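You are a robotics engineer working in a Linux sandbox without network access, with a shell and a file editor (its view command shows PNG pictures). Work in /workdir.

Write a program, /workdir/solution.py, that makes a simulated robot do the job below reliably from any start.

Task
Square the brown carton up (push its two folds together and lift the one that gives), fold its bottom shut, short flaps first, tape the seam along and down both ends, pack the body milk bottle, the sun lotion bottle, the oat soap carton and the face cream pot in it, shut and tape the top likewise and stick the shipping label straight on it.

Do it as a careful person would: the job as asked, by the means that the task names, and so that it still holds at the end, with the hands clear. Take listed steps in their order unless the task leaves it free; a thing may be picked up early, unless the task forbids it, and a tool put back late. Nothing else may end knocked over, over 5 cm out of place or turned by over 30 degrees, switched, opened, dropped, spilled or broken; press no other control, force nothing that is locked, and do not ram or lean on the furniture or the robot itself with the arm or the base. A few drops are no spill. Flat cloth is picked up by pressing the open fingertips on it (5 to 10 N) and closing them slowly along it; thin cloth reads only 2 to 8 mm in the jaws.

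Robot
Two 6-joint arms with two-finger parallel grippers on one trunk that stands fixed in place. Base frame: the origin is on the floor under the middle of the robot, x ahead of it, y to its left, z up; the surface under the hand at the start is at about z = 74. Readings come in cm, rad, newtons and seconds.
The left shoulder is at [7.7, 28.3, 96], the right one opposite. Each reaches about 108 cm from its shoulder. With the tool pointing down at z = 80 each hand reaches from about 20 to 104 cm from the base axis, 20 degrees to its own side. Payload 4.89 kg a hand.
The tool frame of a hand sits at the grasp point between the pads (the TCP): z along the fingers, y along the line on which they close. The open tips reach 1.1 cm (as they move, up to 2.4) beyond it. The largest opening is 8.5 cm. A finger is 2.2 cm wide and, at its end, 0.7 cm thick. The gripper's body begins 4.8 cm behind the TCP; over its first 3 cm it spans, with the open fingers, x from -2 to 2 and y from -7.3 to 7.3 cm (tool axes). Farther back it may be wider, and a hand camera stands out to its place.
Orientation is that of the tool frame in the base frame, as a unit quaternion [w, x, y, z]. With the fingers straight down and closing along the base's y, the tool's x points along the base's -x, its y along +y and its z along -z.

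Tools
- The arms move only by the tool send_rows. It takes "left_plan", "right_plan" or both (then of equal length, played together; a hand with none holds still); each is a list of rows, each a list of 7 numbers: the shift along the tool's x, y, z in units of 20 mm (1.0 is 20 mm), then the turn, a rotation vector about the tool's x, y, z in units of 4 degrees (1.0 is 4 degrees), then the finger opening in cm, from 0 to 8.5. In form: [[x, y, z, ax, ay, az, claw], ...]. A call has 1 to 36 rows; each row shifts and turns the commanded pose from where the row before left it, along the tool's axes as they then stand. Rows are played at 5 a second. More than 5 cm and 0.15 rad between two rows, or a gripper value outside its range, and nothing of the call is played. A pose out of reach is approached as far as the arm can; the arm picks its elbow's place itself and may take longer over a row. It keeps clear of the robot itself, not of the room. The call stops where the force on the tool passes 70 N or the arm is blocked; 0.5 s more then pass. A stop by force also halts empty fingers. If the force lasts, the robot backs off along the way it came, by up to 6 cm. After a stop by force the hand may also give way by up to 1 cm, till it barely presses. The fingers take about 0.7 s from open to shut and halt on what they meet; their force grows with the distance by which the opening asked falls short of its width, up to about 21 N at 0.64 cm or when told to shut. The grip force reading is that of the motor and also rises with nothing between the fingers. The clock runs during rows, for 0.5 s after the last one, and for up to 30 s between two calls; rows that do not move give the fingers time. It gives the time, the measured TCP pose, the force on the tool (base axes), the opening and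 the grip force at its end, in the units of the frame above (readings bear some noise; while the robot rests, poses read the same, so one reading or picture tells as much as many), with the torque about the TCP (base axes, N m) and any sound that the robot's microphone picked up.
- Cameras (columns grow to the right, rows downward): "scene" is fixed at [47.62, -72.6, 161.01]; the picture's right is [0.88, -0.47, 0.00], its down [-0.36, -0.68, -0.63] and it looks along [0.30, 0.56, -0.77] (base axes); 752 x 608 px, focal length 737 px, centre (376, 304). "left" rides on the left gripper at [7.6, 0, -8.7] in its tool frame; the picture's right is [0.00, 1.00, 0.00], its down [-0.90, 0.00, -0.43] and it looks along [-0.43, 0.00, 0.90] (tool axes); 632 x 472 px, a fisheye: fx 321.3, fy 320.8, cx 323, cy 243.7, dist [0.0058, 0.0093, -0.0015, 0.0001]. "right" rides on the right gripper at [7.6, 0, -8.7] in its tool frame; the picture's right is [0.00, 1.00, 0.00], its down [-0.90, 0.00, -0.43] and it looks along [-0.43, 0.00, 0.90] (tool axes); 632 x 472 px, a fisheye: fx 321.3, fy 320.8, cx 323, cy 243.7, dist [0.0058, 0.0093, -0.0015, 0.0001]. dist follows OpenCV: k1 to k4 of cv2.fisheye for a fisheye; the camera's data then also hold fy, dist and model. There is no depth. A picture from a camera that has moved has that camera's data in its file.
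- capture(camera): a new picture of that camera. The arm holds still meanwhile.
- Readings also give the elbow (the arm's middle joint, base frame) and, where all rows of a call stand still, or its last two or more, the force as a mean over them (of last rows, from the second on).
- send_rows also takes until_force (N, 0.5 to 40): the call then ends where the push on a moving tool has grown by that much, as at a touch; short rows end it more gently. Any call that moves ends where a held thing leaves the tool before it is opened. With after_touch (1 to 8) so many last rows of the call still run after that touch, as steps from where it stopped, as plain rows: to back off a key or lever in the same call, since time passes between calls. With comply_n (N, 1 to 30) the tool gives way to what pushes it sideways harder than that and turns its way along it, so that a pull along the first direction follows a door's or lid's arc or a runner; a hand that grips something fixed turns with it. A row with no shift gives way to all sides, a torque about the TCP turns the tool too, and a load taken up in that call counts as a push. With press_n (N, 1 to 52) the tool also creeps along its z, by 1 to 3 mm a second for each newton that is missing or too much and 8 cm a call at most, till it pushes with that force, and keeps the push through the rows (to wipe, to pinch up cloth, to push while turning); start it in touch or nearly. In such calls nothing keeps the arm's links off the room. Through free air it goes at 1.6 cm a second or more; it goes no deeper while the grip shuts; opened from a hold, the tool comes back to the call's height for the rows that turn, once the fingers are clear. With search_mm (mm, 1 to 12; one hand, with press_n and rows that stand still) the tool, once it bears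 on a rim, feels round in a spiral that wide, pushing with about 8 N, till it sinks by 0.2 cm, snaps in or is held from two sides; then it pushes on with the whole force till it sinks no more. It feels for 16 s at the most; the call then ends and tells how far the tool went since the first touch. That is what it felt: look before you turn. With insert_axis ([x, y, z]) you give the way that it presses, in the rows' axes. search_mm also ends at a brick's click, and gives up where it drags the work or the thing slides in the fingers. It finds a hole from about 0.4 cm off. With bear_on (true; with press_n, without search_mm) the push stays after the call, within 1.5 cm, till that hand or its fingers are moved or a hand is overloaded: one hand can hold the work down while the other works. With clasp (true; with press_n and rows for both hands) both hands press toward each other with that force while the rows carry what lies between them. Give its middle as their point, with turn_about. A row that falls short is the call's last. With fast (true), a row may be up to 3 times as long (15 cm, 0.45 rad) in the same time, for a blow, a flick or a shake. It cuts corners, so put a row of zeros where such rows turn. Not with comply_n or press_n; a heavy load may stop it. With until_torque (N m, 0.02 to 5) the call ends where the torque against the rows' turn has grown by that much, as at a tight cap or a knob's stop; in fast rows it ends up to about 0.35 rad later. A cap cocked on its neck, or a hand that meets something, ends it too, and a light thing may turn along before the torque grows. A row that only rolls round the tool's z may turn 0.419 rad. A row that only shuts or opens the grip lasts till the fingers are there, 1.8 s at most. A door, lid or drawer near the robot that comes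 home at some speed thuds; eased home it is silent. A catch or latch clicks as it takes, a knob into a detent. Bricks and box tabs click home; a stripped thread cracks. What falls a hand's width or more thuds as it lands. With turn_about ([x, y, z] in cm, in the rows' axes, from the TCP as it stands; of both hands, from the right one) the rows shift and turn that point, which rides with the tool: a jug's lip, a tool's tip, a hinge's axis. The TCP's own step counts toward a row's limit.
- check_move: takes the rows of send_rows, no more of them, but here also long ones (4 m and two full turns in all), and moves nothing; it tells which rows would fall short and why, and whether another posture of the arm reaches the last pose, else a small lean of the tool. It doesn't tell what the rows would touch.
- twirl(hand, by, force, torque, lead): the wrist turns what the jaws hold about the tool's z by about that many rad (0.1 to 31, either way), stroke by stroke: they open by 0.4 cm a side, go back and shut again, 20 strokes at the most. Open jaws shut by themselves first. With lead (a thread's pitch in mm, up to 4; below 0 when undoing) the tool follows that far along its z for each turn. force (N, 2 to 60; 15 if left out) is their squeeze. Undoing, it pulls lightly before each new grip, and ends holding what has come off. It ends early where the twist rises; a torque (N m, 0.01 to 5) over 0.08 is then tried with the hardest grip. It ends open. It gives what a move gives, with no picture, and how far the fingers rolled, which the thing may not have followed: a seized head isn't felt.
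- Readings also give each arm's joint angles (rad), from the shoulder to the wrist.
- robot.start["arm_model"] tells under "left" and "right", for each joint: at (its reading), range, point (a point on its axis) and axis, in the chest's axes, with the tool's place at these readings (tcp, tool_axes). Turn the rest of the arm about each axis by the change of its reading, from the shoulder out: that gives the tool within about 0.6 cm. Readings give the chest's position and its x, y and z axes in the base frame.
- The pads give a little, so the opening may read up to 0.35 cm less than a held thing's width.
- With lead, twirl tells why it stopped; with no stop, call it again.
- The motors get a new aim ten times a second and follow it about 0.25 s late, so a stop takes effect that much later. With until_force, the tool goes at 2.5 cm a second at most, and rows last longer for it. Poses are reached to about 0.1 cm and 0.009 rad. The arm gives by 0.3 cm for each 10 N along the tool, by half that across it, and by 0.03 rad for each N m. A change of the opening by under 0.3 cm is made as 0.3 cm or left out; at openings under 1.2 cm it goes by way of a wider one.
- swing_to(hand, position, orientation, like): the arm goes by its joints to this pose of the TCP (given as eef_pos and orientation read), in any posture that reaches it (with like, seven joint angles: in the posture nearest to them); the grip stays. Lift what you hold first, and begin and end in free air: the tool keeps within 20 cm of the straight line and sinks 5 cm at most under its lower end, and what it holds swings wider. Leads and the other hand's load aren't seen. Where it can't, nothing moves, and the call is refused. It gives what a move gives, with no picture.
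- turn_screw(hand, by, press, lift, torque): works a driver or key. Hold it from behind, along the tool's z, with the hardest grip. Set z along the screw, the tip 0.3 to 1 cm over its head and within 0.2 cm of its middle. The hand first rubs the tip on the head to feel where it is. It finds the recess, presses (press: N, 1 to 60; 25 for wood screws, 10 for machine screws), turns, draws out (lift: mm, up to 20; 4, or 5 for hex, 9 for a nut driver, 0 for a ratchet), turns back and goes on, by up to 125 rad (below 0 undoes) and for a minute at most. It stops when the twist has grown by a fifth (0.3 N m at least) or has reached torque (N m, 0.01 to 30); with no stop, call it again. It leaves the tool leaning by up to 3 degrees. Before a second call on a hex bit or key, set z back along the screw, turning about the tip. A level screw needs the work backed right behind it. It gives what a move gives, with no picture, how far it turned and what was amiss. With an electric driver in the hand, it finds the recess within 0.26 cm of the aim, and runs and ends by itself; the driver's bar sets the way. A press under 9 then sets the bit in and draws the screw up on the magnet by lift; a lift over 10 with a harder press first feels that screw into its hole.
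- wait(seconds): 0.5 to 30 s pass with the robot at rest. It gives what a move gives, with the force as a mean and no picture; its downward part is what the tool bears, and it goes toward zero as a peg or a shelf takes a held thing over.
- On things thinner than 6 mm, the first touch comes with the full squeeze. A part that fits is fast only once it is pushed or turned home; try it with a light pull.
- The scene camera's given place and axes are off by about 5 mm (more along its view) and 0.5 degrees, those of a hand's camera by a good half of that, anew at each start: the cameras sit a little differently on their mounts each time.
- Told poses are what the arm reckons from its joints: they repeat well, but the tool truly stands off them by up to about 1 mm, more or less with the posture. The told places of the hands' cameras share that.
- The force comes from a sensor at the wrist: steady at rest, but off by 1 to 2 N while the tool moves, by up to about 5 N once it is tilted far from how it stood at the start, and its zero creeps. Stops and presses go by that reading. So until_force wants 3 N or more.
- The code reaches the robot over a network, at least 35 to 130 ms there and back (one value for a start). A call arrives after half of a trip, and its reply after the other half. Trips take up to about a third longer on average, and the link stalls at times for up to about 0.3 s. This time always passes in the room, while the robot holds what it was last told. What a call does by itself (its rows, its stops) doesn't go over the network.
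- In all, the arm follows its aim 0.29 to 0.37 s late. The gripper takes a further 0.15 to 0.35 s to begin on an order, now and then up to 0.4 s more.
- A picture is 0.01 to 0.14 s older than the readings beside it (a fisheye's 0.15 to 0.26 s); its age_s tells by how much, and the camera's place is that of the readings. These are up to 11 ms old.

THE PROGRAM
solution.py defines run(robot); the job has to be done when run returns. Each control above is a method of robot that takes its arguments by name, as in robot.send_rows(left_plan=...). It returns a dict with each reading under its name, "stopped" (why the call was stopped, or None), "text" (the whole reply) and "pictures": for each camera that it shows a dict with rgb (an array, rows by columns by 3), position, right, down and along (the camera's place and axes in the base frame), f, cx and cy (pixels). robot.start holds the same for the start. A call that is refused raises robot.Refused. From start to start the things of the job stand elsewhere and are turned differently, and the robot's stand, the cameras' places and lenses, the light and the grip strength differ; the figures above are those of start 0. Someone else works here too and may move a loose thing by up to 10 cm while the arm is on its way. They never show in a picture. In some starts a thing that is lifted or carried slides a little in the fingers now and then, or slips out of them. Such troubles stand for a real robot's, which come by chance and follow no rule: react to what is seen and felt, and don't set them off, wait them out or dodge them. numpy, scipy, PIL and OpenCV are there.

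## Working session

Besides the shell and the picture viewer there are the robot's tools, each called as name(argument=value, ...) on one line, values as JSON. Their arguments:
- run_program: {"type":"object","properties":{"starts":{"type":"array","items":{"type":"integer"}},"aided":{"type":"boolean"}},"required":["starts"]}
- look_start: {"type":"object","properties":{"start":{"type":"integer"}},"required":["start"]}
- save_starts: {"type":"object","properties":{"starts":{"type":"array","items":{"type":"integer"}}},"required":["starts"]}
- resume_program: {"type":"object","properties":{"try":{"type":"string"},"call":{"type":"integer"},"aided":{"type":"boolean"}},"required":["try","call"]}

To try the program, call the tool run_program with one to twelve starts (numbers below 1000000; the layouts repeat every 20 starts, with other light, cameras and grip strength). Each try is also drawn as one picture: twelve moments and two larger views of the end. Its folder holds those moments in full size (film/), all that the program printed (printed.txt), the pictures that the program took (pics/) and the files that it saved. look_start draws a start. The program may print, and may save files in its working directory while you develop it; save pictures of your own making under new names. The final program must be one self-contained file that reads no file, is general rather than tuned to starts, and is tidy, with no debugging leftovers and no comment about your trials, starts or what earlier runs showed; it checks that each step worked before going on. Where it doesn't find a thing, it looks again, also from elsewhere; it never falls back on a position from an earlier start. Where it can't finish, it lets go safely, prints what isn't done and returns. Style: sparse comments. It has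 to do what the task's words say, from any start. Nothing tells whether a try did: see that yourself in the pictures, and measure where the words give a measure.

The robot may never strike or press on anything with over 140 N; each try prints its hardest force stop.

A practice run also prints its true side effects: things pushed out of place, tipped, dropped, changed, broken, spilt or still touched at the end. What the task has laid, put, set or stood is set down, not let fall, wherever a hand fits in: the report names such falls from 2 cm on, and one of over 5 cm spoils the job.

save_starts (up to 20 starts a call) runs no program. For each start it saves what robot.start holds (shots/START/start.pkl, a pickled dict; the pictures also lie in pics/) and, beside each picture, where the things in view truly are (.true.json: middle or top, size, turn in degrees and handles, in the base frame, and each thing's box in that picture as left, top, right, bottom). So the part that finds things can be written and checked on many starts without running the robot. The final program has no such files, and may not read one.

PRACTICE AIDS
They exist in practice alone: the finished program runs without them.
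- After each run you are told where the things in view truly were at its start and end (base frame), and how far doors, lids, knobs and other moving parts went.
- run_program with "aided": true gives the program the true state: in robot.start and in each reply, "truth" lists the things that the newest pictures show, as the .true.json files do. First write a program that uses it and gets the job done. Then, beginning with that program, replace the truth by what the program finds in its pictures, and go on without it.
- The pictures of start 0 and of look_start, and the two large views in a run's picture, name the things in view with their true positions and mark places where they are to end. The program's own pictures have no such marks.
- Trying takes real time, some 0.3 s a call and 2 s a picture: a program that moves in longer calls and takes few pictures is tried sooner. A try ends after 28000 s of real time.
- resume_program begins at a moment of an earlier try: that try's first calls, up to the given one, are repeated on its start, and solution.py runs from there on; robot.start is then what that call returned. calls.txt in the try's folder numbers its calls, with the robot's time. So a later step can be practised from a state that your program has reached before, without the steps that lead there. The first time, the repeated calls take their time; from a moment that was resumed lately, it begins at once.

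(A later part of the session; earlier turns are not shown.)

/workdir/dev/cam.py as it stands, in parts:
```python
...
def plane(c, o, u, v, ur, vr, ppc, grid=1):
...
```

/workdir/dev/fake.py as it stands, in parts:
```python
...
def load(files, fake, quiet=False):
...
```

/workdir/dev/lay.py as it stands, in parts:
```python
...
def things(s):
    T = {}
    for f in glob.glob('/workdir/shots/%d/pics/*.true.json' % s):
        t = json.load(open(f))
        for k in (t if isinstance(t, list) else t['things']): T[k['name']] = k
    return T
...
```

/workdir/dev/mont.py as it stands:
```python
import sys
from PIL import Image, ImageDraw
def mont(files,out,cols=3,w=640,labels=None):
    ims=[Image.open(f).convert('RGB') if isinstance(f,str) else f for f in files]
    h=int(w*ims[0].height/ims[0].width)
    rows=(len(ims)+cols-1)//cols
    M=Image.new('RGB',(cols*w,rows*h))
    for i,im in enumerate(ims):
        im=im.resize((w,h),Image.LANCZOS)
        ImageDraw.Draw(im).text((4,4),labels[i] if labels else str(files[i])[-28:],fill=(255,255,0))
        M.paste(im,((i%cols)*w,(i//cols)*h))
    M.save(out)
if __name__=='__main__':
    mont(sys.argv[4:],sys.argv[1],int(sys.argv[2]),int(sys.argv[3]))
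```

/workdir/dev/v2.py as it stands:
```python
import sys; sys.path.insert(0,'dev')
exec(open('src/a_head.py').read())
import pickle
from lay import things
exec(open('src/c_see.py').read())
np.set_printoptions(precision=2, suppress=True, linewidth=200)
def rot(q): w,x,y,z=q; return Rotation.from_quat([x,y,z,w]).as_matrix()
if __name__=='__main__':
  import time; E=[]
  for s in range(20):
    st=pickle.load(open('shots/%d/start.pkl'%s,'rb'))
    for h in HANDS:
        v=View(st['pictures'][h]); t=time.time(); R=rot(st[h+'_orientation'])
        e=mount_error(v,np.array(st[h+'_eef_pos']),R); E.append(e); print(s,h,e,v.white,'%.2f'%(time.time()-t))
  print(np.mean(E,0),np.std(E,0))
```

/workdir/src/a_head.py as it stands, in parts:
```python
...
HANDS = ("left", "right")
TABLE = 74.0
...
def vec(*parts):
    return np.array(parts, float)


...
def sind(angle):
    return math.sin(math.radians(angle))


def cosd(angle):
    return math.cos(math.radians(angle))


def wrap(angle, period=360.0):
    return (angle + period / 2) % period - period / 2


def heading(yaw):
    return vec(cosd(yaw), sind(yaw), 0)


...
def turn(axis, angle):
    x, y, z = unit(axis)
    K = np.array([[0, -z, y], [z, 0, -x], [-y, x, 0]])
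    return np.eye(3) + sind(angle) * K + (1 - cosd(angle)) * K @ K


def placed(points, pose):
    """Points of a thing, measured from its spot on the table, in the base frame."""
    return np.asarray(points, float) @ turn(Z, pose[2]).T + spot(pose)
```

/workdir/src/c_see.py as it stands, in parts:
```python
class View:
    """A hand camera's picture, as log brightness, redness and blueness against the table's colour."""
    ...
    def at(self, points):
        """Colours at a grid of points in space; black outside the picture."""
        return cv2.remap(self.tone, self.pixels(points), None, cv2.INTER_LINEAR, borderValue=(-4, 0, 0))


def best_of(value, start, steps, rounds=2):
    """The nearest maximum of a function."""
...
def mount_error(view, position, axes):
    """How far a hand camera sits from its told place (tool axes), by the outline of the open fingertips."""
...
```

```bash
cd /workdir; cat >> src/c_see.py <<'E'
COLOURS = {
    "table": [(0.0, 0.0), (0.02, -0.17)],
    "white": [(-0.05, 0.13)],
    "card": [(0.16, -0.19), (0.25, -0.35)],
    "tape": [(0.39, -0.75)],
    "yellow": [(0.11, -0.65), (0.14, -0.95)],
    "green": [(-0.23, -0.2)],
    "blue": [(-0.4, 0.59)],
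    "orange": [(0.47, -0.52)],
    "red": [(0.9, 0.0)],
}


def likeness(tone, *names):
    """From 1 where the colour is one of the named to -1 where it is another; 0 where it is too dark to tell."""
    def distance(named):
        return np.min([np.hypot(tone[..., 1] - a, 0.6 * (tone[..., 2] - b)) for name, shades in COLOURS.items()
                       for a, b in shades if (name in names) == named], axis=0)
    dark = np.clip((-0.75 - tone[..., 0]) * 5, 0, 1) * (tone[..., 1] < 0.12) + (tone[..., 0] < -1.7)
    return (np.tanh((distance(False) - distance(True)) * 20) * (1 - np.minimum(dark, 1))).astype(np.float32)


def block(xs, ys, zs):
    return np.array(list(itertools.product(xs, ys, zs)), float)


def drum(radius, zs, x=0.0, y=0.0):
    return np.array([(x + radius * cosd(a), y + radius * sind(a), z) for a in range(0, 360, 15) for z in zs])


class Patch:
    """A square of the table, with all that a view shows in front of it."""

    def __init__(self, view, centre, half, fine):
        self.eye, self.fine = view.eye, fine
        self.corner = vec(centre[0] - half, centre[1] - half)
        steps = np.arange(int(2 * half * fine)) / fine
        xs, ys = np.meshgrid(self.corner[0] + steps, self.corner[1] + steps)
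        self.grid = np.dstack([xs, ys, np.full_like(xs, TABLE)])
        self.tone = view.at(self.grid)

    def lifted(self, points, height):
        """Where the sight lines through the points cross that height over the table."""
        rays = points - self.eye
        return self.eye + rays * ((TABLE + height - self.eye[2]) / np.minimum(rays[..., 2:], -1.0))

    def silhouette(self, solids):
        mask = np.zeros(self.grid.shape[:2], np.uint8)
        for points in solids:
            cells = (self.lifted(points, 0)[:, :2] - self.corner) * self.fine * 16
            cv2.fillConvexPoly(mask, cv2.convexHull(cells.round().astype(np.int32)), 1, shift=4)
        return mask

    def peak(self, score, size, height):
        blurred = cv2.GaussianBlur(np.maximum(score, 0), (0, 0), size * self.fine / 2)
        return self.lifted(self.grid[np.unravel_index(blurred.argmax(), blurred.shape)], height)


def fit(scored, solids, starts, steps):
    """Fits a model's silhouette to pairs of patch and score. Gives its values and the share that agrees."""
    def value(values):
        shape = solids(values)
        return sum(cv2.sumElems(score * patch.silhouette(shape))[0] / patch.fine ** 2 for patch, score in scored)

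    values = best_of(value, max(starts, key=value), steps)
    inside = np.concatenate([score[patch.silhouette(solids(values)) > 0] for patch, score in scored])
    return values, float((inside > 0.3).sum() / max(1, (abs(inside) > 0.3).sum(), 0.6 * len(inside)))


def locate(view, score_of, model, centre, half, fine=5.0):
    """Pose of a thing that lies somewhere round the centre, and the share of it that is seen."""
    height, size = model[0][:, 2].max(), np.ptp(model[0][:, :2], axis=0).min() / 2
    wide = Patch(view, centre, half, 2.0)
    seed = wide.peak(score_of(wide.tone), size, height)
    reach = max(np.hypot(*points[:, :2].T).max() for points in model)
    near = Patch(view, wide.lifted(seed, 0), 1.4 * reach + 4, fine)
    return fit([(near, score_of(near.tone))], lambda pose: [placed(points, pose) for points in model],
               [(seed[0], seed[1], yaw) for yaw in range(-180, 180, 10)], (size / 4, size / 4, 6))


E
cat > dev/v3.py <<'E'
import sys; sys.path.insert(0,'dev')
exec(open('dev/v2.py').read().split("if __name__")[0])
import time
FLAT=[block((-18.5,18.5),(-12.65,12.65),(0,0.8))]
GUN=[drum(3.7,(5.4,)), block((-18.75,-6.3),(-3.55,-1.35),(1.3,4.5))]
def bottle(): return [np.vstack([block((-4.6,3.2),(-2.3,2.3),(1.3,2.1)),block((-4.6,3.2),(-1.4,1.4),(.4,3)),block((4.6,),(-1.4,1.4),(1,2.4))])]
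M={'brown carton':(('card',),FLAT),'red tape gun':(('red',),GUN),'oat soap carton':(('green',),[block((-4,4),(-2.75,2.75),(.4,3.4))]),'face cream pot':(('blue',),[drum(2.7,(.4,4.4))]),
 'sun lotion bottle':(('orange',),bottle()),'body milk bottle':(('white',),bottle()),'yellow kit tray':(('yellow','green','blue','orange','white'),[block((-9.5,9.5),(-14.5,14.5),(0,1.8))])}
R={}
for s in range(20):
    st=pickle.load(open('shots/%d/start.pkl'%s,'rb')); T=things(s)
    for h in HANDS:
        Rt=rot(st[h+'_orientation']); v0=View(st['pictures'][h]); e=mount_error(v0,np.array(st[h+'_eef_pos']),Rt)-vec(0,0,.24)
        v1=View(st['pictures'][h],Rt@e)
        for n,(col,model) in M.items():
            if n not in T or (h=='right')!=(n in('brown carton','red tape gun')): continue
            t=T[n]; c=np.array(t['centre']); yaw=t['yaw']
            if n=='brown carton': c=c+7.5*heading(yaw)
            if 'gun' in n: c=c+3.4*heading(yaw)+.7*heading(yaw+90)
            if 'bottle' in n or 'soap' in n: yaw+=90
            out=[]
            for v in (v0,v1):
                t0=time.time(); p,q=locate(v,lambda tone:likeness(tone,*col),model,c,25 if 'brown' in n or 'tray' in n else 7); d=p[:2]-c[:2]
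                out+=[*d,wrap(p[2]-yaw,180),q]
            dl=turn(Z,-yaw)[:2,:2]@d
            R.setdefault(n,[]).append(out+list(dl)+[time.time()-t0])
for n,v in R.items():
    v=np.array(v); print(n,len(v)); print('  med',np.median(v,0)); print('  mad',1.48*np.median(abs(v-np.median(v,0)),0)); print('  max',abs(v).max(0), v[:,7].min())
E
python3 dev/v3.py
```

```text
oat soap carton 20
  med [ 0.15 -0.17 -0.54  0.89 -0.07 -0.11 -0.02  0.88  0.03  0.12  0.02]
  mad [0.4  0.35 2.61 0.02 0.15 0.15 3.48 0.02 0.14 0.25 0.  ]
  max [ 0.7   0.87  5.61  0.91  0.49  0.56 57.03  0.92  0.54  0.56  0.03] 0.7156644394951744
face cream pot 20
  med [ -0.16  -0.03  -5.5    0.7   -0.26  -0.06 -11.65   0.7    0.06   0.15   0.02]
  mad [ 0.32  0.23 86.37  0.04  0.18  0.14 77.98  0.04  0.28  0.27  0.  ]
  max [ 0.8   0.75 89.53  0.79  0.79  0.3  83.87  0.79  0.4   0.75  0.03] 0.5236768802228412
sun lotion bottle 20
  med [ 0.01 -0.22 -1.75  0.39 -0.08 -0.13 -3.32  0.39 -0.54 -0.04  0.02]
  mad [0.53 0.81 6.52 0.06 0.43 0.46 4.89 0.06 0.25 0.23 0.  ]
  max [ 5.56  1.47 22.62  0.59  5.83  1.19 29.84  0.62  5.49  1.97  0.04] 0.19136807817589577
body milk bottle 20
  med [ 0.33 -0.16  0.71  0.64  0.18  0.03  0.72  0.64 -0.36  0.14  0.02]
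  mad [0.37 0.54 3.12 0.05 0.17 0.32 3.67 0.05 0.39 0.18 0.  ]
  max [ 0.93  1.61  9.71  0.76  0.82  0.91 12.75  0.75  0.91  0.27  0.03] 0.41117216117216115
yellow kit tray 18
  med [-0.03 -0.08 -0.03  0.89 -0.26 -0.03 -0.13  0.89  0.02  0.03  0.05]
  mad [0.39 0.25 0.31 0.01 0.15 0.13 0.36 0.01 0.23 0.28 0.01]
  max [0.77 0.8  0.83 0.91 0.6  0.29 1.03 0.9  0.36 0.6  0.08] 0.8664309031556039
brown carton 19
  med [-0.04 -0.17  0.25  0.97 -0.03 -0.16  0.22  0.97  0.18 -0.04  0.07]
  mad [0.3  0.22 0.41 0.01 0.24 0.23 0.45 0.01 0.23 0.2  0.01]
  max [0.54 0.9  1.41 0.99 0.42 0.43 1.42 0.98 0.54 0.41 0.09] 0.9472825127933651
red tape gun 19
  med [ 0.09  0.19 -0.05  0.87  0.18  0.21  0.09  0.88  0.18  0.21  0.07]
  mad [0.28 0.34 0.45 0.03 0.13 0.1  0.59 0.03 0.1  0.13 0.01]
  max [ 9.38  0.77 25.14  0.92  9.39  0.81 41.58  0.92  9.39  0.81  0.08] 0.2919089147286822
```

```bash
cd /workdir; cat > dev/v4.py <<'E'
import sys; sys.path.insert(0,'dev')
exec(open('dev/v2.py').read().split("if __name__")[0])
from cam import plane
from PIL import Image
rows=[]
for s in (14,18,6):
    st=pickle.load(open('shots/%d/start.pkl'%s,'rb')); T=things(s); h='left'
    Rt=rot(st[h+'_orientation']); v0=View(st['pictures'][h]); e=mount_error(v0,np.array(st[h+'_eef_pos']),Rt)-vec(0,0,.24)
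    v=View(st['pictures'][h],Rt@e); c=dict(st['pictures'][h]); c['position']=v.eye; row=[]
    for n,z in (('body milk bottle',76.2),('sun lotion bottle',76.2),('face cream pot',78.4),('oat soap carton',77.4)):
        t=T[n]; u=heading(t['yaw']+90); w=np.cross(Z,u); o=vec(*t['centre'][:2],z)
        row.append(plane(c,o,u,w,(-7,7),(-4.5,4.5),32,1))
        g=np.array([[o+u*a+w*b for a in (-5,-3,0,2.5,4.7)] for b in (-2,-1.4,0,1.4,2)]); 
        if s!=6 and 'soap' not in n: print(n); print(v.at(g).transpose(0,2,1).reshape(5,-1))
    rows.append(np.hstack(row))
Image.fromarray(np.vstack(rows)).save('view/a.png')
E
python3 dev/v4.py
```

```text
body milk bottle
[[-0.05 -0.07 -0.06 -0.01 -0.22  0.01  0.02  0.02  0.02  0.12 -0.01  0.03  0.01 -0.   -0.72]
 [ 0.25  0.25  0.25  0.25 -0.72 -0.03 -0.03 -0.03 -0.03  0.1   0.09  0.09  0.09  0.08 -0.47]
 [ 0.38  0.16  0.47  0.43 -0.39 -0.04 -0.06 -0.05 -0.04 -0.07  0.11  0.17  0.14  0.11  0.18]
 [ 0.34  0.35  0.22  0.37 -0.06 -0.04 -0.03 -0.05 -0.03  0.11  0.1   0.1   0.12  0.1  -0.6 ]
 [ 0.31  0.3   0.31  0.28 -0.02 -0.03 -0.03 -0.03 -0.02  0.11  0.07  0.08  0.09  0.05 -0.71]]
sun lotion bottle
[[-0.55 -0.54 -0.53 -0.52 -0.16  0.48  0.48  0.49  0.46  0.13 -0.79 -0.78 -0.78 -0.72 -0.7 ]
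 [-0.38 -0.37 -0.33 -0.28 -0.37  0.51  0.51  0.5   0.48  0.12 -0.74 -0.74 -0.67 -0.6  -0.6 ]
 [-0.22 -0.39 -0.05 -0.09 -0.42  0.43  0.32  0.34  0.38 -0.07 -0.39 -0.13 -0.2  -0.29  0.18]
 [-0.25 -0.23 -0.23 -0.07 -0.08  0.46  0.46  0.44  0.4   0.1  -0.56 -0.52 -0.46 -0.37 -0.52]
 [-0.36 -0.38 -0.34 -0.3  -0.02  0.5   0.51  0.5   0.47  0.11 -0.82 -0.81 -0.74 -0.83 -0.68]]
face cream pot
[[-0.04 -0.12 -0.54 -0.61 -0.14  0.08  0.14 -0.6   0.06  0.14 -0.44 -0.8   0.69 -0.29 -0.94]
 [-0.13 -0.09 -0.35 -0.76 -0.16  0.09  0.13 -0.38 -0.25  0.14 -0.44 -0.84  0.56  0.44 -0.97]
 [-0.13 -0.03 -0.11 -0.43 -0.18  0.09  0.13 -0.23 -0.46  0.14 -0.39 -0.94  0.44  0.63 -0.99]
 [-0.02 -0.02  0.01 -0.56 -0.06  0.08  0.13 -0.22 -0.31  0.12 -0.41 -0.91  0.42  0.51 -0.79]
 [ 0.01 -0.02 -0.46 -0.7  -0.07  0.08  0.13 -0.56 -0.01  0.12 -0.42 -0.86  0.68  0.1  -0.72]]
body milk bottle
[[ 0.02  0.02  0.   -0.   -0.18  0.01  0.02  0.   -0.    0.12  0.    0.03  0.05  0.01 -0.63]
 [ 0.24  0.26  0.24  0.22 -0.96 -0.03 -0.03 -0.03 -0.02  0.09  0.08  0.09  0.09  0.09 -0.38]
 [ 0.36  0.34  0.18  0.33 -0.59 -0.04 -0.04 -0.05 -0.03 -0.08  0.11  0.13  0.13  0.1   0.17]
 [ 0.26  0.29  0.1   0.29  0.02 -0.04 -0.04 -0.05 -0.03  0.11  0.09  0.1   0.13  0.1  -0.68]
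 [ 0.21  0.22  0.22  0.17  0.05 -0.02 -0.02 -0.02  0.01  0.11  0.05  0.05  0.05 -0.03 -0.77]]
sun lotion bottle
[[-0.43 -0.41 -0.44 -0.37 -4.    0.49  0.49  0.51  0.45  0.   -0.78 -0.74 -0.76 -0.8   0.  ]
 [-0.2  -0.19 -0.25 -0.21 -4.    0.44  0.45  0.46  0.45  0.   -0.44 -0.52 -0.56 -0.63  0.  ]
 [ 0.03 -0.06 -0.18 -0.13 -4.    0.3   0.31  0.37  0.42  0.   -0.14 -0.14 -0.26 -0.41  0.  ]
 [-0.23 -0.23 -0.37 -0.25 -0.05  0.46  0.47  0.48  0.47  0.1  -0.6  -0.62 -0.51 -0.65 -0.6 ]
 [-0.33 -0.37 -0.4  -0.27 -0.03  0.46  0.47  0.47  0.38  0.11 -0.72 -0.76 -0.75 -0.71 -0.67]]
face cream pot
[[-0.22 -0.32 -0.35 -0.17  0.05  0.14  0.14 -0.42  0.12  0.1  -0.79 -0.69  0.61 -0.59 -0.84]
 [-0.18 -0.33 -0.18 -0.34  0.07  0.14  0.13 -0.26  0.03  0.1  -0.73 -0.64  0.49 -0.03 -0.85]
 [-0.11 -0.22  0.1  -0.03  0.07  0.13  0.13 -0.16 -0.22  0.11 -0.72 -0.61  0.35  0.43 -0.89]
 [-0.03 -0.04 -0.06 -0.02  0.09  0.12  0.11 -0.24  0.06  0.1  -0.71 -0.74  0.45 -0.32 -0.74]
 [-0.04 -0.03 -0.32 -0.01  0.09  0.12  0.11 -0.43  0.09  0.1  -0.69 -0.72  0.61 -0.64 -0.71]]
```

View /workdir/view/a.png

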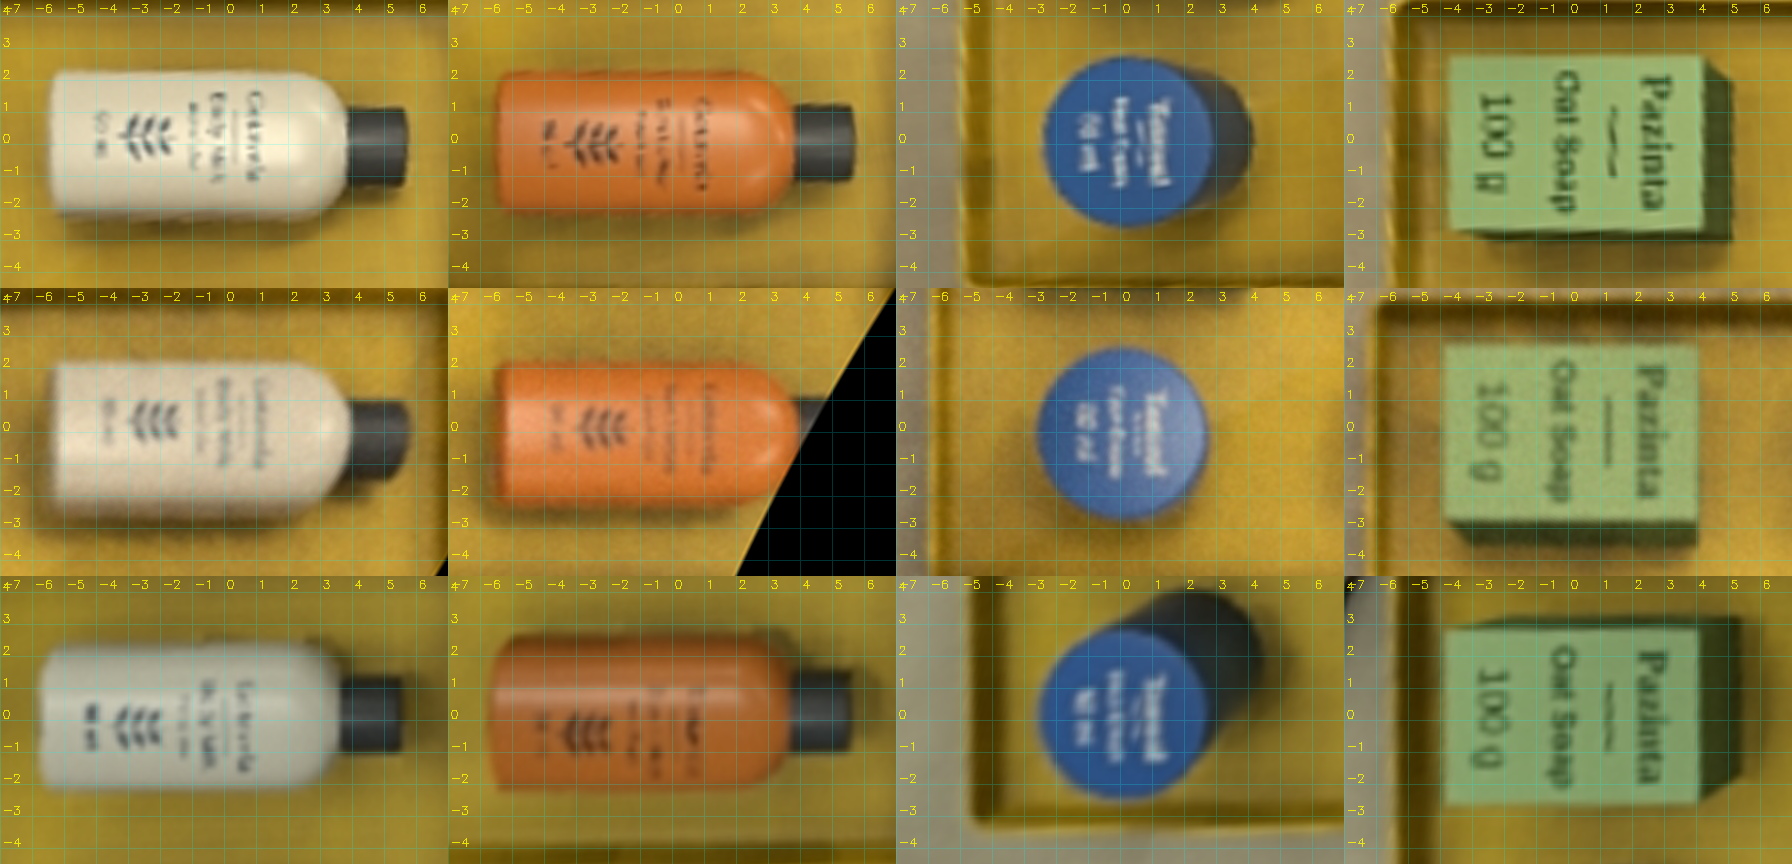

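```bash
cd /workdir; cut -c1-110 runs/024_start8/log.txt | sed 's/W[r]*[89].*//' | tail -42; python3 dev/mont.py view/a.png 6 316 $(ls runs/024_start8/pics/*.png | grep -v 000_ | tail -12); ls runs/024_start8 runs/024_start8/pics | head -30 | tr '\n' ' '
```

```text
351 at: l(69.9 43.9 77.2) F(0.3 -0.4 1.3) g6.6 Bb90 Rb90 Ft-63 Bt-61 C(59.7 -7.7 79.2)161/90 
354 grip: l(69.9 43.9 77.2) F(0.2 -0.2 1.4) g4.6 Bb90 Rb90 Ft-63 Bt-61 C(59.7 -7.7 79.2)161/90 
37.2
360 over: l(58.9 -0.5 97.6) F(0.6 0.5 0.0) g4.6 
363 in: l(58.9 -0.6 78.8) F(0.1 0.0 0.5) g4.6 
365 down: l(58.9 -0.6 77.5) F(0.0 -0.3 1.9) g4.6 
370 behind: l(63.3 -1.4 78.3) F(0.3 0.2 1.3) g0.0 
375 pushed: l(60.0 -0.3 78.3) F(1.3 -0.0 0.7) g6.0 
379 out: l(61.2 -2.3 98.1) F(0.3 -0.7 1.2) g5.7 
body milk bottle s 8.2 n -0.9 z 2.1 -13.0 90
389 at: l(76.7 39.1 77.3) F(1.1 -0.6 1.6) g6.6 
391 grip: l(76.7 39.1 77.3) F(0.9 -0.6 1.6) g4.6 
37.5
397 over: l(64.1 -2.5 97.5) F(0.3 1.0 -0.2) g4.6 
400 in: l(64.2 -2.4 78.7) F(0.3 -0.4 0.2) g4.6 
402 down: l(64.2 -2.4 77.7) F(0.4 -0.3 1.4) g4.6 
407 behind: l(60.3 -0.4 78.4) F(-0.2 0.8 0.8) g0.0 
411 pushed: l(63.6 -1.6 78.3) F(-0.5 -0.0 1.3) g6.0 
415 out: l(61.4 -2.3 98.1) F(0.8 0.6 0.3) g5.7 
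sun lotion bottle s -8.0 n -0.5 z 2.1 -18.0 90
424 at: l(62.2 32.8 77.2) F(0.8 0.3 0.9) g7.5 
426 grip: l(62.2 32.8 77.2) F(1.0 0.4 0.9) g5.5 
41.8
432 over: l(61.3 -2.5 97.4) F(0.1 -0.2 -0.7) g5.5 
435 in: l(61.3 -2.4 78.6) F(0.0 0.0 -0.2) g5.5 
437 down: l(61.3 -2.4 77.1) F(0.5 -0.2 2.1) g5.5 
442 out: l(61.4 -2.2 98.0) F(0.1 -0.4 0.4) g6.7 
oat soap carton s -0.0 n -2.2 z 1.9 -19.0 0
451 at: l(69.0 28.0 78.0) F(0.5 0.1 0.9) g7.4 
452 grip: l(69.0 28.0 78.0) F(0.2 0.0 0.9) g4.7 
0.1
458 over: l(61.3 -2.4 97.6) F(0.9 0.3 0.6) g4.7 
460 in: l(61.3 -2.4 82.4) F(-0.1 0.3 1.2) g4.7 
463 down: l(61.3 -2.4 80.1) F(0.0 -0.3 0.9) g4.7 
468 out: l(61.4 -2.2 98.1) F(0.4 -0.6 -0.4) g6.6 
face cream pot s 5.2 n 34.5 z 2.4 -41.0 0
runs/024_start8: calls.txt film film.png log.txt pics printed.txt solution.py  runs/024_start8/pics: 181_left.json 181_left.png 188_left.json 188_left.png 198_left.json 198_left.png 201_left.json 201_left.png 208_left.json 208_left.png 218_left.json 218_left.png 221_left.json 221_left.png 227_left.json 227_left.png 234_left.json 234_left.png 237_left.json 237_left.png 
```

View /workdir/view/a.png

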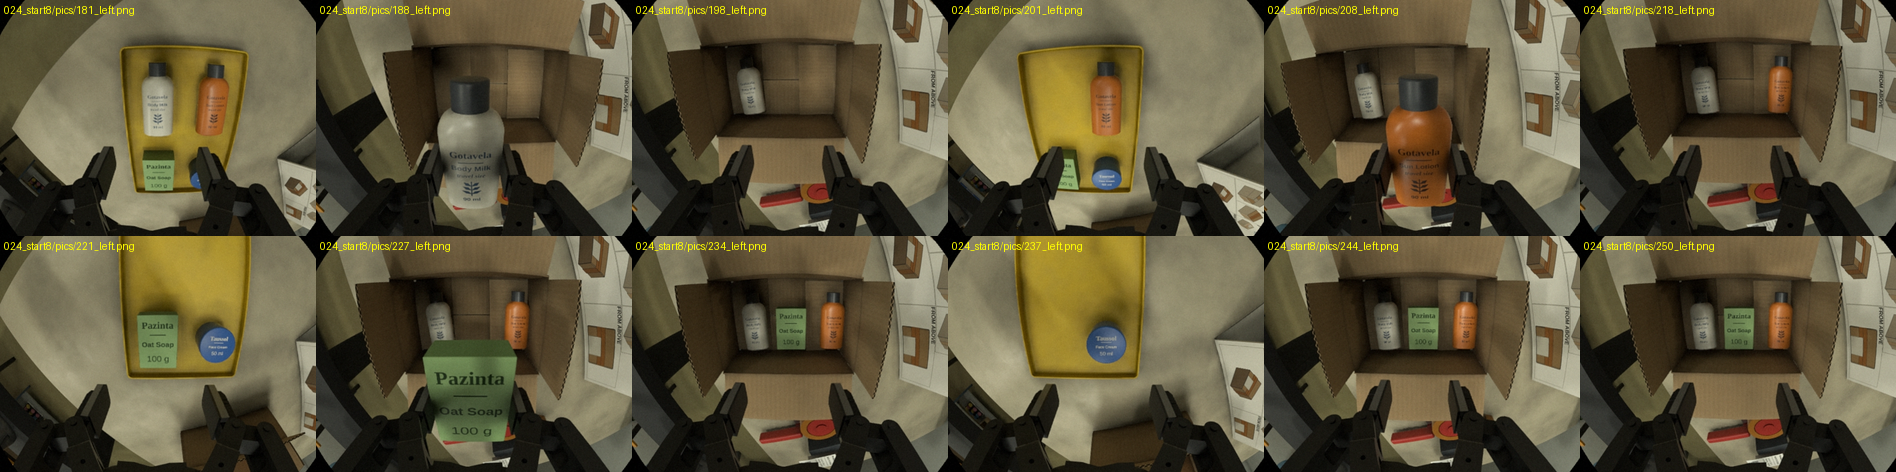

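```bash
cd /workdir; grep -h -o "\[['\"].*\]$" runs/*/log.txt | sed 's/[0-9][0-9.]*/N/g' | sort | uniq -c | sort -rn | cut -c1-250 | head -24; grep -h "stopped" runs/*/printed.txt | cut -c1-330 | sed 's/[0-9][0-9.]*/N/g' | sort | uniq -c | sort -rn | head; grep -h -B1 "stopped in" runs/01[4-9]*/log.txt runs/02*/log.txt | cut -c1-200 | head -30; head -20 runs/017_start8/log.txt | cut -c1-200; cat runs/013_start8/log.txt | cut -c1-170 | head -30
```

```text
     27 ['heard:rip']
     13 ['stops so far:N, the hardest at N N']
      9 ['hardest press of base, trunk or arm so f:N N']
      5 ['heard:snap']
      5 ['heard:rip, rip']
      4 ['stopped in row N (right hand): the force on the tool passed its limit ']
      4 ['stopped in row N (left hand): the force on the tool changed by as much']
      3 ['stopped in row N (right hand): the force on the tool passed its limit ', 'stops so far:N, the hardest at N N']
      3 ['stopped in row N (right hand): the force on the tool changed by as muc']
      2 ['stopped in row N (left hand): the force on the tool passed its limit a']
      2 ['heard:rip, snap, rip']
      2 ['heard:rip, rip, rip']
      1 ['stopped in row N (left hand): the held thing left the tool; the comman']
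      1 ['heard:snap, rip, rip']
      1 ['heard:snap, rip']
      1 ['heard:rip, rip, rip, rip, rip']
      1 ['C', 'body milk bottle', 'C inside', 'sun lotion bottle', 'oat soap carton', 'face cream pot', 'shipping label', 'C left bottom flap', 'C left wall', 'C front bottom flap', 'red tape gun', 'C back bottom flap', 'C back wall', 'C right bottom
      1 ["right hand out of reach, approached as f:row N (row N: the arm would meet the robot's body; short by N cm and N rad)"]
      1 ["left hand out of reach, approached as fa:row N (row N: the arm would meet the robot's body; short by N cm and N rad)", "right hand out of reach, approached as f:row N (row N: the arm would meet the robot's body; short by N cm and N rad)"]
      9 taken ['stopped', 'text', 'taken', 'truth', 'pictures']
      2 chest axes: [[N, N, N], [N, N, N], [N, N, N]] ['stopped', 'text', 'clock', 'left_eef_pos', 'left_orientation', 'left_contact_force', 'left_ft_torque', 'left_finger_gap', 'left_grip_force', 'left_joint angles', 'left_elbow', 'right_eef_pos', 'right_orientation', 'right_contact_force', 'right_ft_torque', 'right_f
      2 chest axes: [[N, N, N], [-N, N, -N], [N, N, N]] ['stopped', 'text', 'clock', 'left_eef_pos', 'left_orientation', 'left_contact_force', 'left_ft_torque', 'left_finger_gap', 'left_grip_force', 'left_joint angles', 'left_elbow', 'right_eef_pos', 'right_orientation', 'right_contact_force', 'right_ft_tor
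      2 chest axes: [[N, -N, N], [N, N, N], [N, -N, N]] ['stopped', 'text', 'clock', 'left_eef_pos', 'left_orientation', 'left_contact_force', 'left_ft_torque', 'left_finger_gap', 'left_grip_force', 'left_joint angles', 'left_elbow', 'right_eef_pos', 'right_orientation', 'right_contact_force', 'right_ft_tor
      1 {'stopped': None, 'text': 'left hand would fall short: row N (row N: joint N at its end (N is at the shoulder); short by N cm and N rad; no clear posture reaches the last pose from here)', 'left hand would fall short': 'row N (row N: joint N at its end (N is at the shoulder); short by N cm and N rad; no clear posture r
      1 {'stopped': None, 'text': 'clock: N\nleft_eef_pos: [N, N, N]\nleft_orientation: [-N, N, N, N]\nleft_contact_force: [N, N, N]\nleft_mean force: [N, N, N]\nleft_ft_torque: [-N, -N, N]\nleft_finger_gap: N\nleft_grip_force: N\nleft_joint angles: [N, N, N, N, N,
      1 chest axes: [[N, N, N], [-N, N, N], [N, N, N]] ['stopped', 'text', 'clock', 'left_eef_pos', 'left_orientation', 'left_contact_force', 'left_ft_torque', 'left_finger_gap', 'left_grip_force', 'left_joint angles', 'left_elbow', 'right_eef_pos', 'right_orientation', 'right_contact_force', 'right_ft_torque', '
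      1 chest axes: [[N, N, -N], [N, N, N], [N, N, N]] ['stopped', 'text', 'clock', 'left_eef_pos', 'left_orientation', 'left_contact_force', 'left_ft_torque', 'left_finger_gap', 'left_grip_force', 'left_joint angles', 'left_elbow', 'right_eef_pos', 'right_orientation', 'right_contact_force', 'right_ft_torque', '
      1 chest axes: [[N, -N, N], [N, N, N], [-N, N, N]] ['stopped', 'text', 'clock', 'left_eef_pos', 'left_orientation', 'left_contact_force', 'left_ft_torque', 'left_finger_gap', 'left_grip_force', 'left_joint angles', 'left_elbow', 'right_eef_pos', 'right_orientation', 'right_contact_force', 'right_ft_tor
      1 N touch: r p[ N -N  N] F[ N  -N  N] T[ N -N  N] gN/N batofl=N ritofl=-N bawa=N frtofl=N riwa=N letofl=N lewa=N ([N, N, N], -N, N) {'stopped': "stopped in row N (right hand): the force on the tool changed by as much as was asked; the commanded pose now lies on the row's line, as far a
82 long 20: l(62.0 8.5 98.7) F(13.3 35.6 0.2) g5.1 r(55.9 -8.3 98.5) F(-13.4 -34.5 1.2) g5.1 W90 Fb9 Bb8 Lb74 Rb70 C(56.7 -7.2 86.6)-20/90 
84 long 50: l(62.1 8.6 98.6) F(2.7 6.7 2.8) g5.0 r(56.0 -8.2 98.6) F(-3.0 -7.5 3.7) g4.9 W90 Fb9 Bb8 Lb74 Rb70 C(56.8 -7.2 86.6)-20/90 ['stopped in row 4 (left hand): the force on the tool passed its 
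85 long 80: l(62.2 8.7 98.6) F(2.5 6.3 4.4) g5.0 r(56.1 -8.1 98.5) F(-4.4 -6.8 4.2) g4.8 W90 Fb9 Bb8 Lb74 Rb71 Bt2 C(56.9 -7.0 86.6)-20/90 ['stopped in row 5 (right hand): the force on the tool passed
87 long 90: l(62.4 8.8 98.4) F(3.6 6.9 1.2) g5.2 r(56.3 -8.0 98.3) F(-2.3 -5.9 2.4) g5.0 W90 Fb9 Bb8 Lb74 Rb71 Bt2 C(57.0 -6.9 86.7)-20/90 ['stopped in row 5 (right hand): the force on the tool passed
88 long 94: l(62.5 9.0 98.4) F(1.5 8.6 5.8) g4.9 r(56.4 -8.0 98.1) F(-4.7 -7.6 4.9) g4.7 W90 Fb9 Bb8 Lb74 Rb71 Bt2 C(57.1 -6.8 86.6)-20/90 ['stopped in row 5 (right hand): the force on the tool passed
--
363 in: l(58.9 -0.6 78.8) F(0.1 0.0 0.5) g4.6 W88 Fb90 Bb90 Lb90 Rb90 Ft-63 C(59.7 -7.7 79.2)161/90 
365 down: l(58.9 -0.6 77.5) F(0.0 -0.3 1.9) g4.6 W88 Fb90 Bb90 Lb90 Rb90 Ft-63 C(59.7 -7.7 79.2)161/90 ['stopped in row 7 (left hand): the force on the tool changed by as much']
--
400 in: l(64.2 -2.4 78.7) F(0.3 -0.4 0.2) g4.6 W88 Fb90 Bb90 Lb90 Rb90 Ft-62 Bt-61 C(58.1 -7.2 79.2)161/90 
402 down: l(64.2 -2.4 77.7) F(0.4 -0.3 1.4) g4.6 W88 Fb90 Bb90 Lb90 Rb90 Ft-62 Bt-61 C(58.2 -7.2 79.2)161/90 ['stopped in row 6 (left hand): the force on the tool changed by as much']
--
435 in: l(61.3 -2.4 78.6) F(0.0 0.0 -0.2) g5.5 W88 Fb90 Bb90 Lb90 Rb90 Ft-62 C(59.1 -7.4 79.2)161/90 
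437 down: l(61.3 -2.4 77.1) F(0.5 -0.2 2.1) g5.5 W88 Fb90 Bb90 Lb90 Rb90 Ft-62 C(59.1 -7.4 79.2)161/90 ['stopped in row 7 (left hand): the force on the tool changed by as much']
--
476 grip: l(68.2 34.0 77.9) F(0.7 -0.3 1.0) g5.4 Wr88 Bb90 Rb90 Ft-62 Bt-60 C(59.1 -7.4 79.2)161/90 
484 down: l(60.7 -2.2 80.9) F(0.5 0.0 1.4) g5.4 W88 Fb90 Bb90 Lb90 Rb90 Ft-62 C(59.1 -7.4 79.2)161/90 ['stopped in row 8 (left hand): the force on the tool changed by as much']
--
558 hold: l(53.3 2.8 88.8) F(-2.2 -7.9 60.6) g7.1 r(50.4 -31.0 84.9) F(0.0 -0.3 -0.5) g5.0 Wr92 Fb90 Rb90 Ft-5 Bt24 Lt87 Rt79 C(58.6 -7.1 80.4)161/95 
562 grip: r(50.5 -30.9 76.9) F(0.1 -0.9 -0.2) T[0.0, -0.13, 0.14] g2.2 Wr92 Fb90 Rb90 Ft-24 Bt41 Rt84 C(58.2 -5.0 79.3)156/90 ['stopped in row 6 (left hand): the held thing left the tool; the comman']
144 short off: l(51.6 2.6 105.4) F(1.0 0.4 -0.3) g0.0 r(66.5 -2.9 105.3) F(-0.2 -0.3 0.0) g0.0 W88 Lb94 Rb91 C(56.3 -7.3 86.6)-19/90 
148 outside: l(62.5 9.1 98.6) F(1.3 1.4 0.4) g5.0 r(55.7 -9.4 98.5) F(-0.4 -1.1 -0.3) g5.0 W88 Lb94 Rb91 C(56.3 -7.3 86.6)-19/90 
149 long 20: l(61.9 7.5 98.5) F(4.2 8.0 -0.1) g5.0 r(56.4 -7.7 98.5) F(-2.6 -7.3 -1.2) g5.0 W89 Fb17 Bb20 Lb94 Rb91 C(56.5 -7.1 86.8)-20/90 
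151 long 50: l(60.9 4.8 97.2) F(2.9 5.4 3.1) g5.0 r(57.3 -5.1 97.1) F(-2.6 -6.2 2.4) g5.0 W89 Fb45 Bb52 Lb94 Rb91 C(56.5 -6.8 86.6)-20/90 
153 long 80: l(60.5 3.6 95.2) F(2.1 5.7 5.6) g5.0 r(57.7 -3.8 95.2) F(-2.2 -5.8 6.7) g5.0 W89 Fb73 Bb77 Lb94 Rb91 C(56.5 -6.8 86.6)-20/90 
154 long 90: l(60.4 3.5 94.5) F(0.7 4.2 6.4) g5.0 r(57.8 -3.7 94.5) F(-1.3 -4.7 7.7) g5.0 W88 Fb85 Bb87 Lb94 Rb91 Bt2 C(56.5 -6.7 86.6)-20/90 
155 long 97: l(60.4 3.4 94.2) F(0.7 5.6 9.1) g5.1 r(57.8 -3.6 94.2) F(-2.3 -4.6 10.9) g5.0 W88 Fb90 Bb90 Lb94 Rb91 Bt2 C(56.5 -6.7 86.6)-20/90 
163 held: l(60.4 3.4 94.2) F(0.8 5.3 9.3) g5.1 r(57.8 -3.6 94.2) F(-2.2 -4.5 11.0) g5.0 W88 Fb90 Bb90 Lb94 Rb91 Bt2 C(56.5 -6.7 86.6)-20/90 
167 long off: l(62.3 8.7 99.8) F(0.1 -0.3 0.3) g5.0 r(55.8 -8.9 99.6) F(0.2 0.3 -0.3) g5.0 W88 Fb53 Bb53 Lb94 Rb91 Bt2 C(56.5 -6.7 86.6)-20/90 
172 above: l(51.1 2.8 98.4) F(1.2 1.5 -0.5) g8.5 r(50.4 -31.2 84.9) F(0.7 -0.6 -0.1) g5.0 W88 Fb53 Bb53 Lb94 Rb91 C(56.5 -6.7 86.6)-20/90 
174 hold: l(51.0 2.8 94.2) F(1.8 0.3 9.9) g7.1 r(50.3 -31.3 84.9) F(0.7 -0.6 -0.4) g5.0 W88 Fb82 Bb84 Lb94 Rb91 C(56.5 -6.7 86.7)-20/90 
175 hold: l(51.0 2.9 93.6) F(2.3 0.8 12.1) g7.2 r(50.3 -31.3 84.9) F(0.5 -0.7 -0.4) g5.0 W88 Fb90 Bb90 Lb94 Rb91 C(56.5 -6.7 86.7)-20/90 
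178 grip: r(50.3 -31.3 76.9) F(0.0 -0.8 0.7) T[-0.06, 0.29, 0.06] g2.2 W88 Fb90 Bb90 Lb94 Rb91 C(56.5 -6.7 86.7)-20/90 
182 lift: r(50.3 -31.3 104.9) F(0.3 -0.9 -4.9) T[0.01, 0.31, 0.06] g2.2 W88 Fb90 Bb90 Lb94 Rb91 C(56.5 -6.7 86.7)-20/90 
189 ready: l(51.0 2.9 93.6) F(2.5 0.5 11.8) T[-0.29, 0.21, -0.15] g7.2 r(85.5 -9.8 112.7) F(0.9 0.3 -4.3) T[-0.06, -0.06, 0.11] g2.2 W88 Fb90 Bb90 Lb94 Rb91 C(56.5 -6.7 86.7)-20/90 
{'name': 'red tape gun', 'centre': [85.1, -9.1, 105.9], 'size': [30.7, 12.5, 5.8], 'yaw': 143.0, 'tilt': 96, 'foot_top_z': [89.1, 122.6], 'handles': [[86.2, -10.5, 115.2]]}
6 tl4 s0.4 z74.55: l(53.1 18.4 76.3) F(0.2 9.8 0.9) g5.0 r(53.0 -18.1 77.4) F(0.1 -9.1 -0.8) g5.2 W2 C(54.9 6.2 74.2)-90/0 
8       lift: l(53.0 18.4 76.3) F(0.5 9.7 0.5) g5.0 r(53.1 -18.0 78.9) F(0.3 -9.2 -0.3) g5.2 W2 C(54.9 6.2 74.6)-90/2 
12 tl4 s0.4 z74.75: l(53.1 18.4 76.3) F(0.0 10.0 0.8) g5.0 r(53.0 -18.1 77.6) F(0.2 -9.3 0.0) g5.2 W2 C(54.9 6.1 74.2)-90/0 
14       lift: l(53.0 18.4 76.3) F(-0.2 10.7 0.8) g5.0 r(53.0 -18.0 79.1) F(0.2 -9.8 -0.5) g5.2 W4 C(54.8 6.2 74.5)-90/2 
18 tl4 s0.4 z74.95: l(53.1 18.3 76.3) F(1.1 9.7 0.4) g5.0 r(53.1 -18.1 77.9) F(0.6 -9.8 -0.9) g5.2 W2 C(54.9 6.1 74.2)-90/0 
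20       lift: l(53.0 18.4 76.3) F(0.9 10.6 0.0) g5.0 r(53.0 -18.0 79.4) F(0.6 -10.2 -0.8) g5.2 W2 C(54.9 6.2 74.6)-90/2 
23 tl4 s0.8 z74.55: l(53.0 18.2 76.3) F(0.2 21.7 2.8) g5.0 r(53.1 -18.1 77.6) F(0.1 -21.1 -0.2) g5.3 W2 C(54.9 6.1 74.2)-90/0 
25       lift: l(53.0 18.2 76.3) F(-0.1 21.8 3.3) g5.0 r(53.1 -17.9 79.1) F(0.4 -21.5 0.5) g5.3 W8 C(54.9 6.1 74.2)-90/0 
29 tl4 s0.8 z74.75: l(53.0 18.3 76.3) F(-0.7 22.0 1.8) g5.0 r(53.1 -18.0 77.8) F(0.4 -21.0 -0.2) g5.3 W2 C(54.9 6.1 74.2)-90/0 
31       lift: l(53.0 18.2 76.3) F(-0.3 20.9 1.6) g5.0 r(53.1 -17.9 79.3) F(-0.2 -19.6 0.9) g5.3 W8 C(55.0 6.1 74.2)-90/0 
35 tl4 s0.8 z74.95: l(53.1 18.3 76.3) F(-0.3 21.7 1.2) g5.0 r(53.1 -18.0 78.0) F(0.1 -20.5 -0.3) g5.3 W2 C(54.9 6.1 74.2)-90/0 
38       lift: l(53.1 18.3 76.3) F(-0.4 21.0 1.2) g5.0 r(53.1 -17.9 79.5) F(0.0 -19.2 0.9) g5.3 W8 C(54.9 6.1 74.2)-90/0 
41 tl0 s0.4 z74.55: l(53.0 18.2 76.2) F(0.0 11.1 0.8) g5.0 r(53.1 -18.1 77.6) F(0.1 -10.1 -0.5) g5.2 W2 C(54.9 6.2 74.2)-90/0 
43       lift: l(53.0 18.2 76.2) F(-0.4 11.2 0.7) g5.0 r(53.1 -18.0 79.1) F(0.2 -9.7 -0.3) g5.2 W2 C(54.9 6.2 74.6)-90/2 
47 tl0 s0.4 z74.75: l(53.0 18.3 76.2) F(1.0 10.8 1.0) g5.0 r(53.0 -18.1 77.8) F(0.4 -10.3 -0.9) g5.2 W2 C(54.9 6.2 74.2)-90/0 
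49       lift: l(53.0 18.3 76.2) F(1.3 10.8 0.7) g5.0 r(53.1 -18.0 79.3) F(0.2 -9.9 -0.1) g5.2 W2 C(54.9 6.2 74.6)-90/2 
53 tl0 s0.4 z74.95: l(53.0 18.2 76.2) F(-0.3 10.0 1.9) g5.0 r(53.1 -18.1 78.0) F(0.1 -9.4 -0.5) g5.2 W2 C(54.9 6.2 74.2)-90/0 
55       lift: l(53.0 18.2 76.2) F(-0.1 10.2 1.2) g5.1 r(53.1 -18.0 79.6) F(0.5 -10.0 -0.7) g5.2 W2 C(55.0 6.2 74.6)-90/2 
58 tl0 s0.8 z74.55: l(53.1 18.1 76.3) F(-0.1 22.5 1.3) g5.0 r(53.1 -18.0 77.7) F(0.3 -21.7 -0.4) g5.3 W2 C(55.0 6.1 74.2)-90/0 
60       lift: l(53.1 18.1 76.3) F(-0.3 22.7 1.7) g5.0 r(53.1 -17.9 79.3) F(0.2 -21.1 1.3) g5.3 W8 C(55.0 6.1 74.2)-90/0 
64 tl0 s0.8 z74.75: l(53.0 18.1 76.2) F(-0.3 22.7 1.7) g5.0 r(53.1 -18.0 77.9) F(0.3 -21.4 -0.2) g5.3 W2 C(55.1 6.1 74.2)-90/0 
66       lift: l(53.0 18.1 76.2) F(0.0 22.7 2.1) g5.1 r(53.1 -17.9 79.5) F(0.4 -21.4 1.4) g5.3 W8 C(55.1 6.1 74.2)-90/0 
70 tl0 s0.8 z74.95: l(53.0 18.1 76.2) F(0.5 22.2 1.6) g5.0 r(53.1 -18.0 78.2) F(0.4 -21.0 -0.1) g5.3 W2 C(55.1 6.1 74.2)-90/0 
72       lift: l(53.0 18.1 76.2) F(0.4 21.1 1.9) g5.0 r(53.1 -17.9 79.8) F(-0.2 -20.0 1.2) g5.3 W8 C(55.1 6.0 74.2)-90/0 
```

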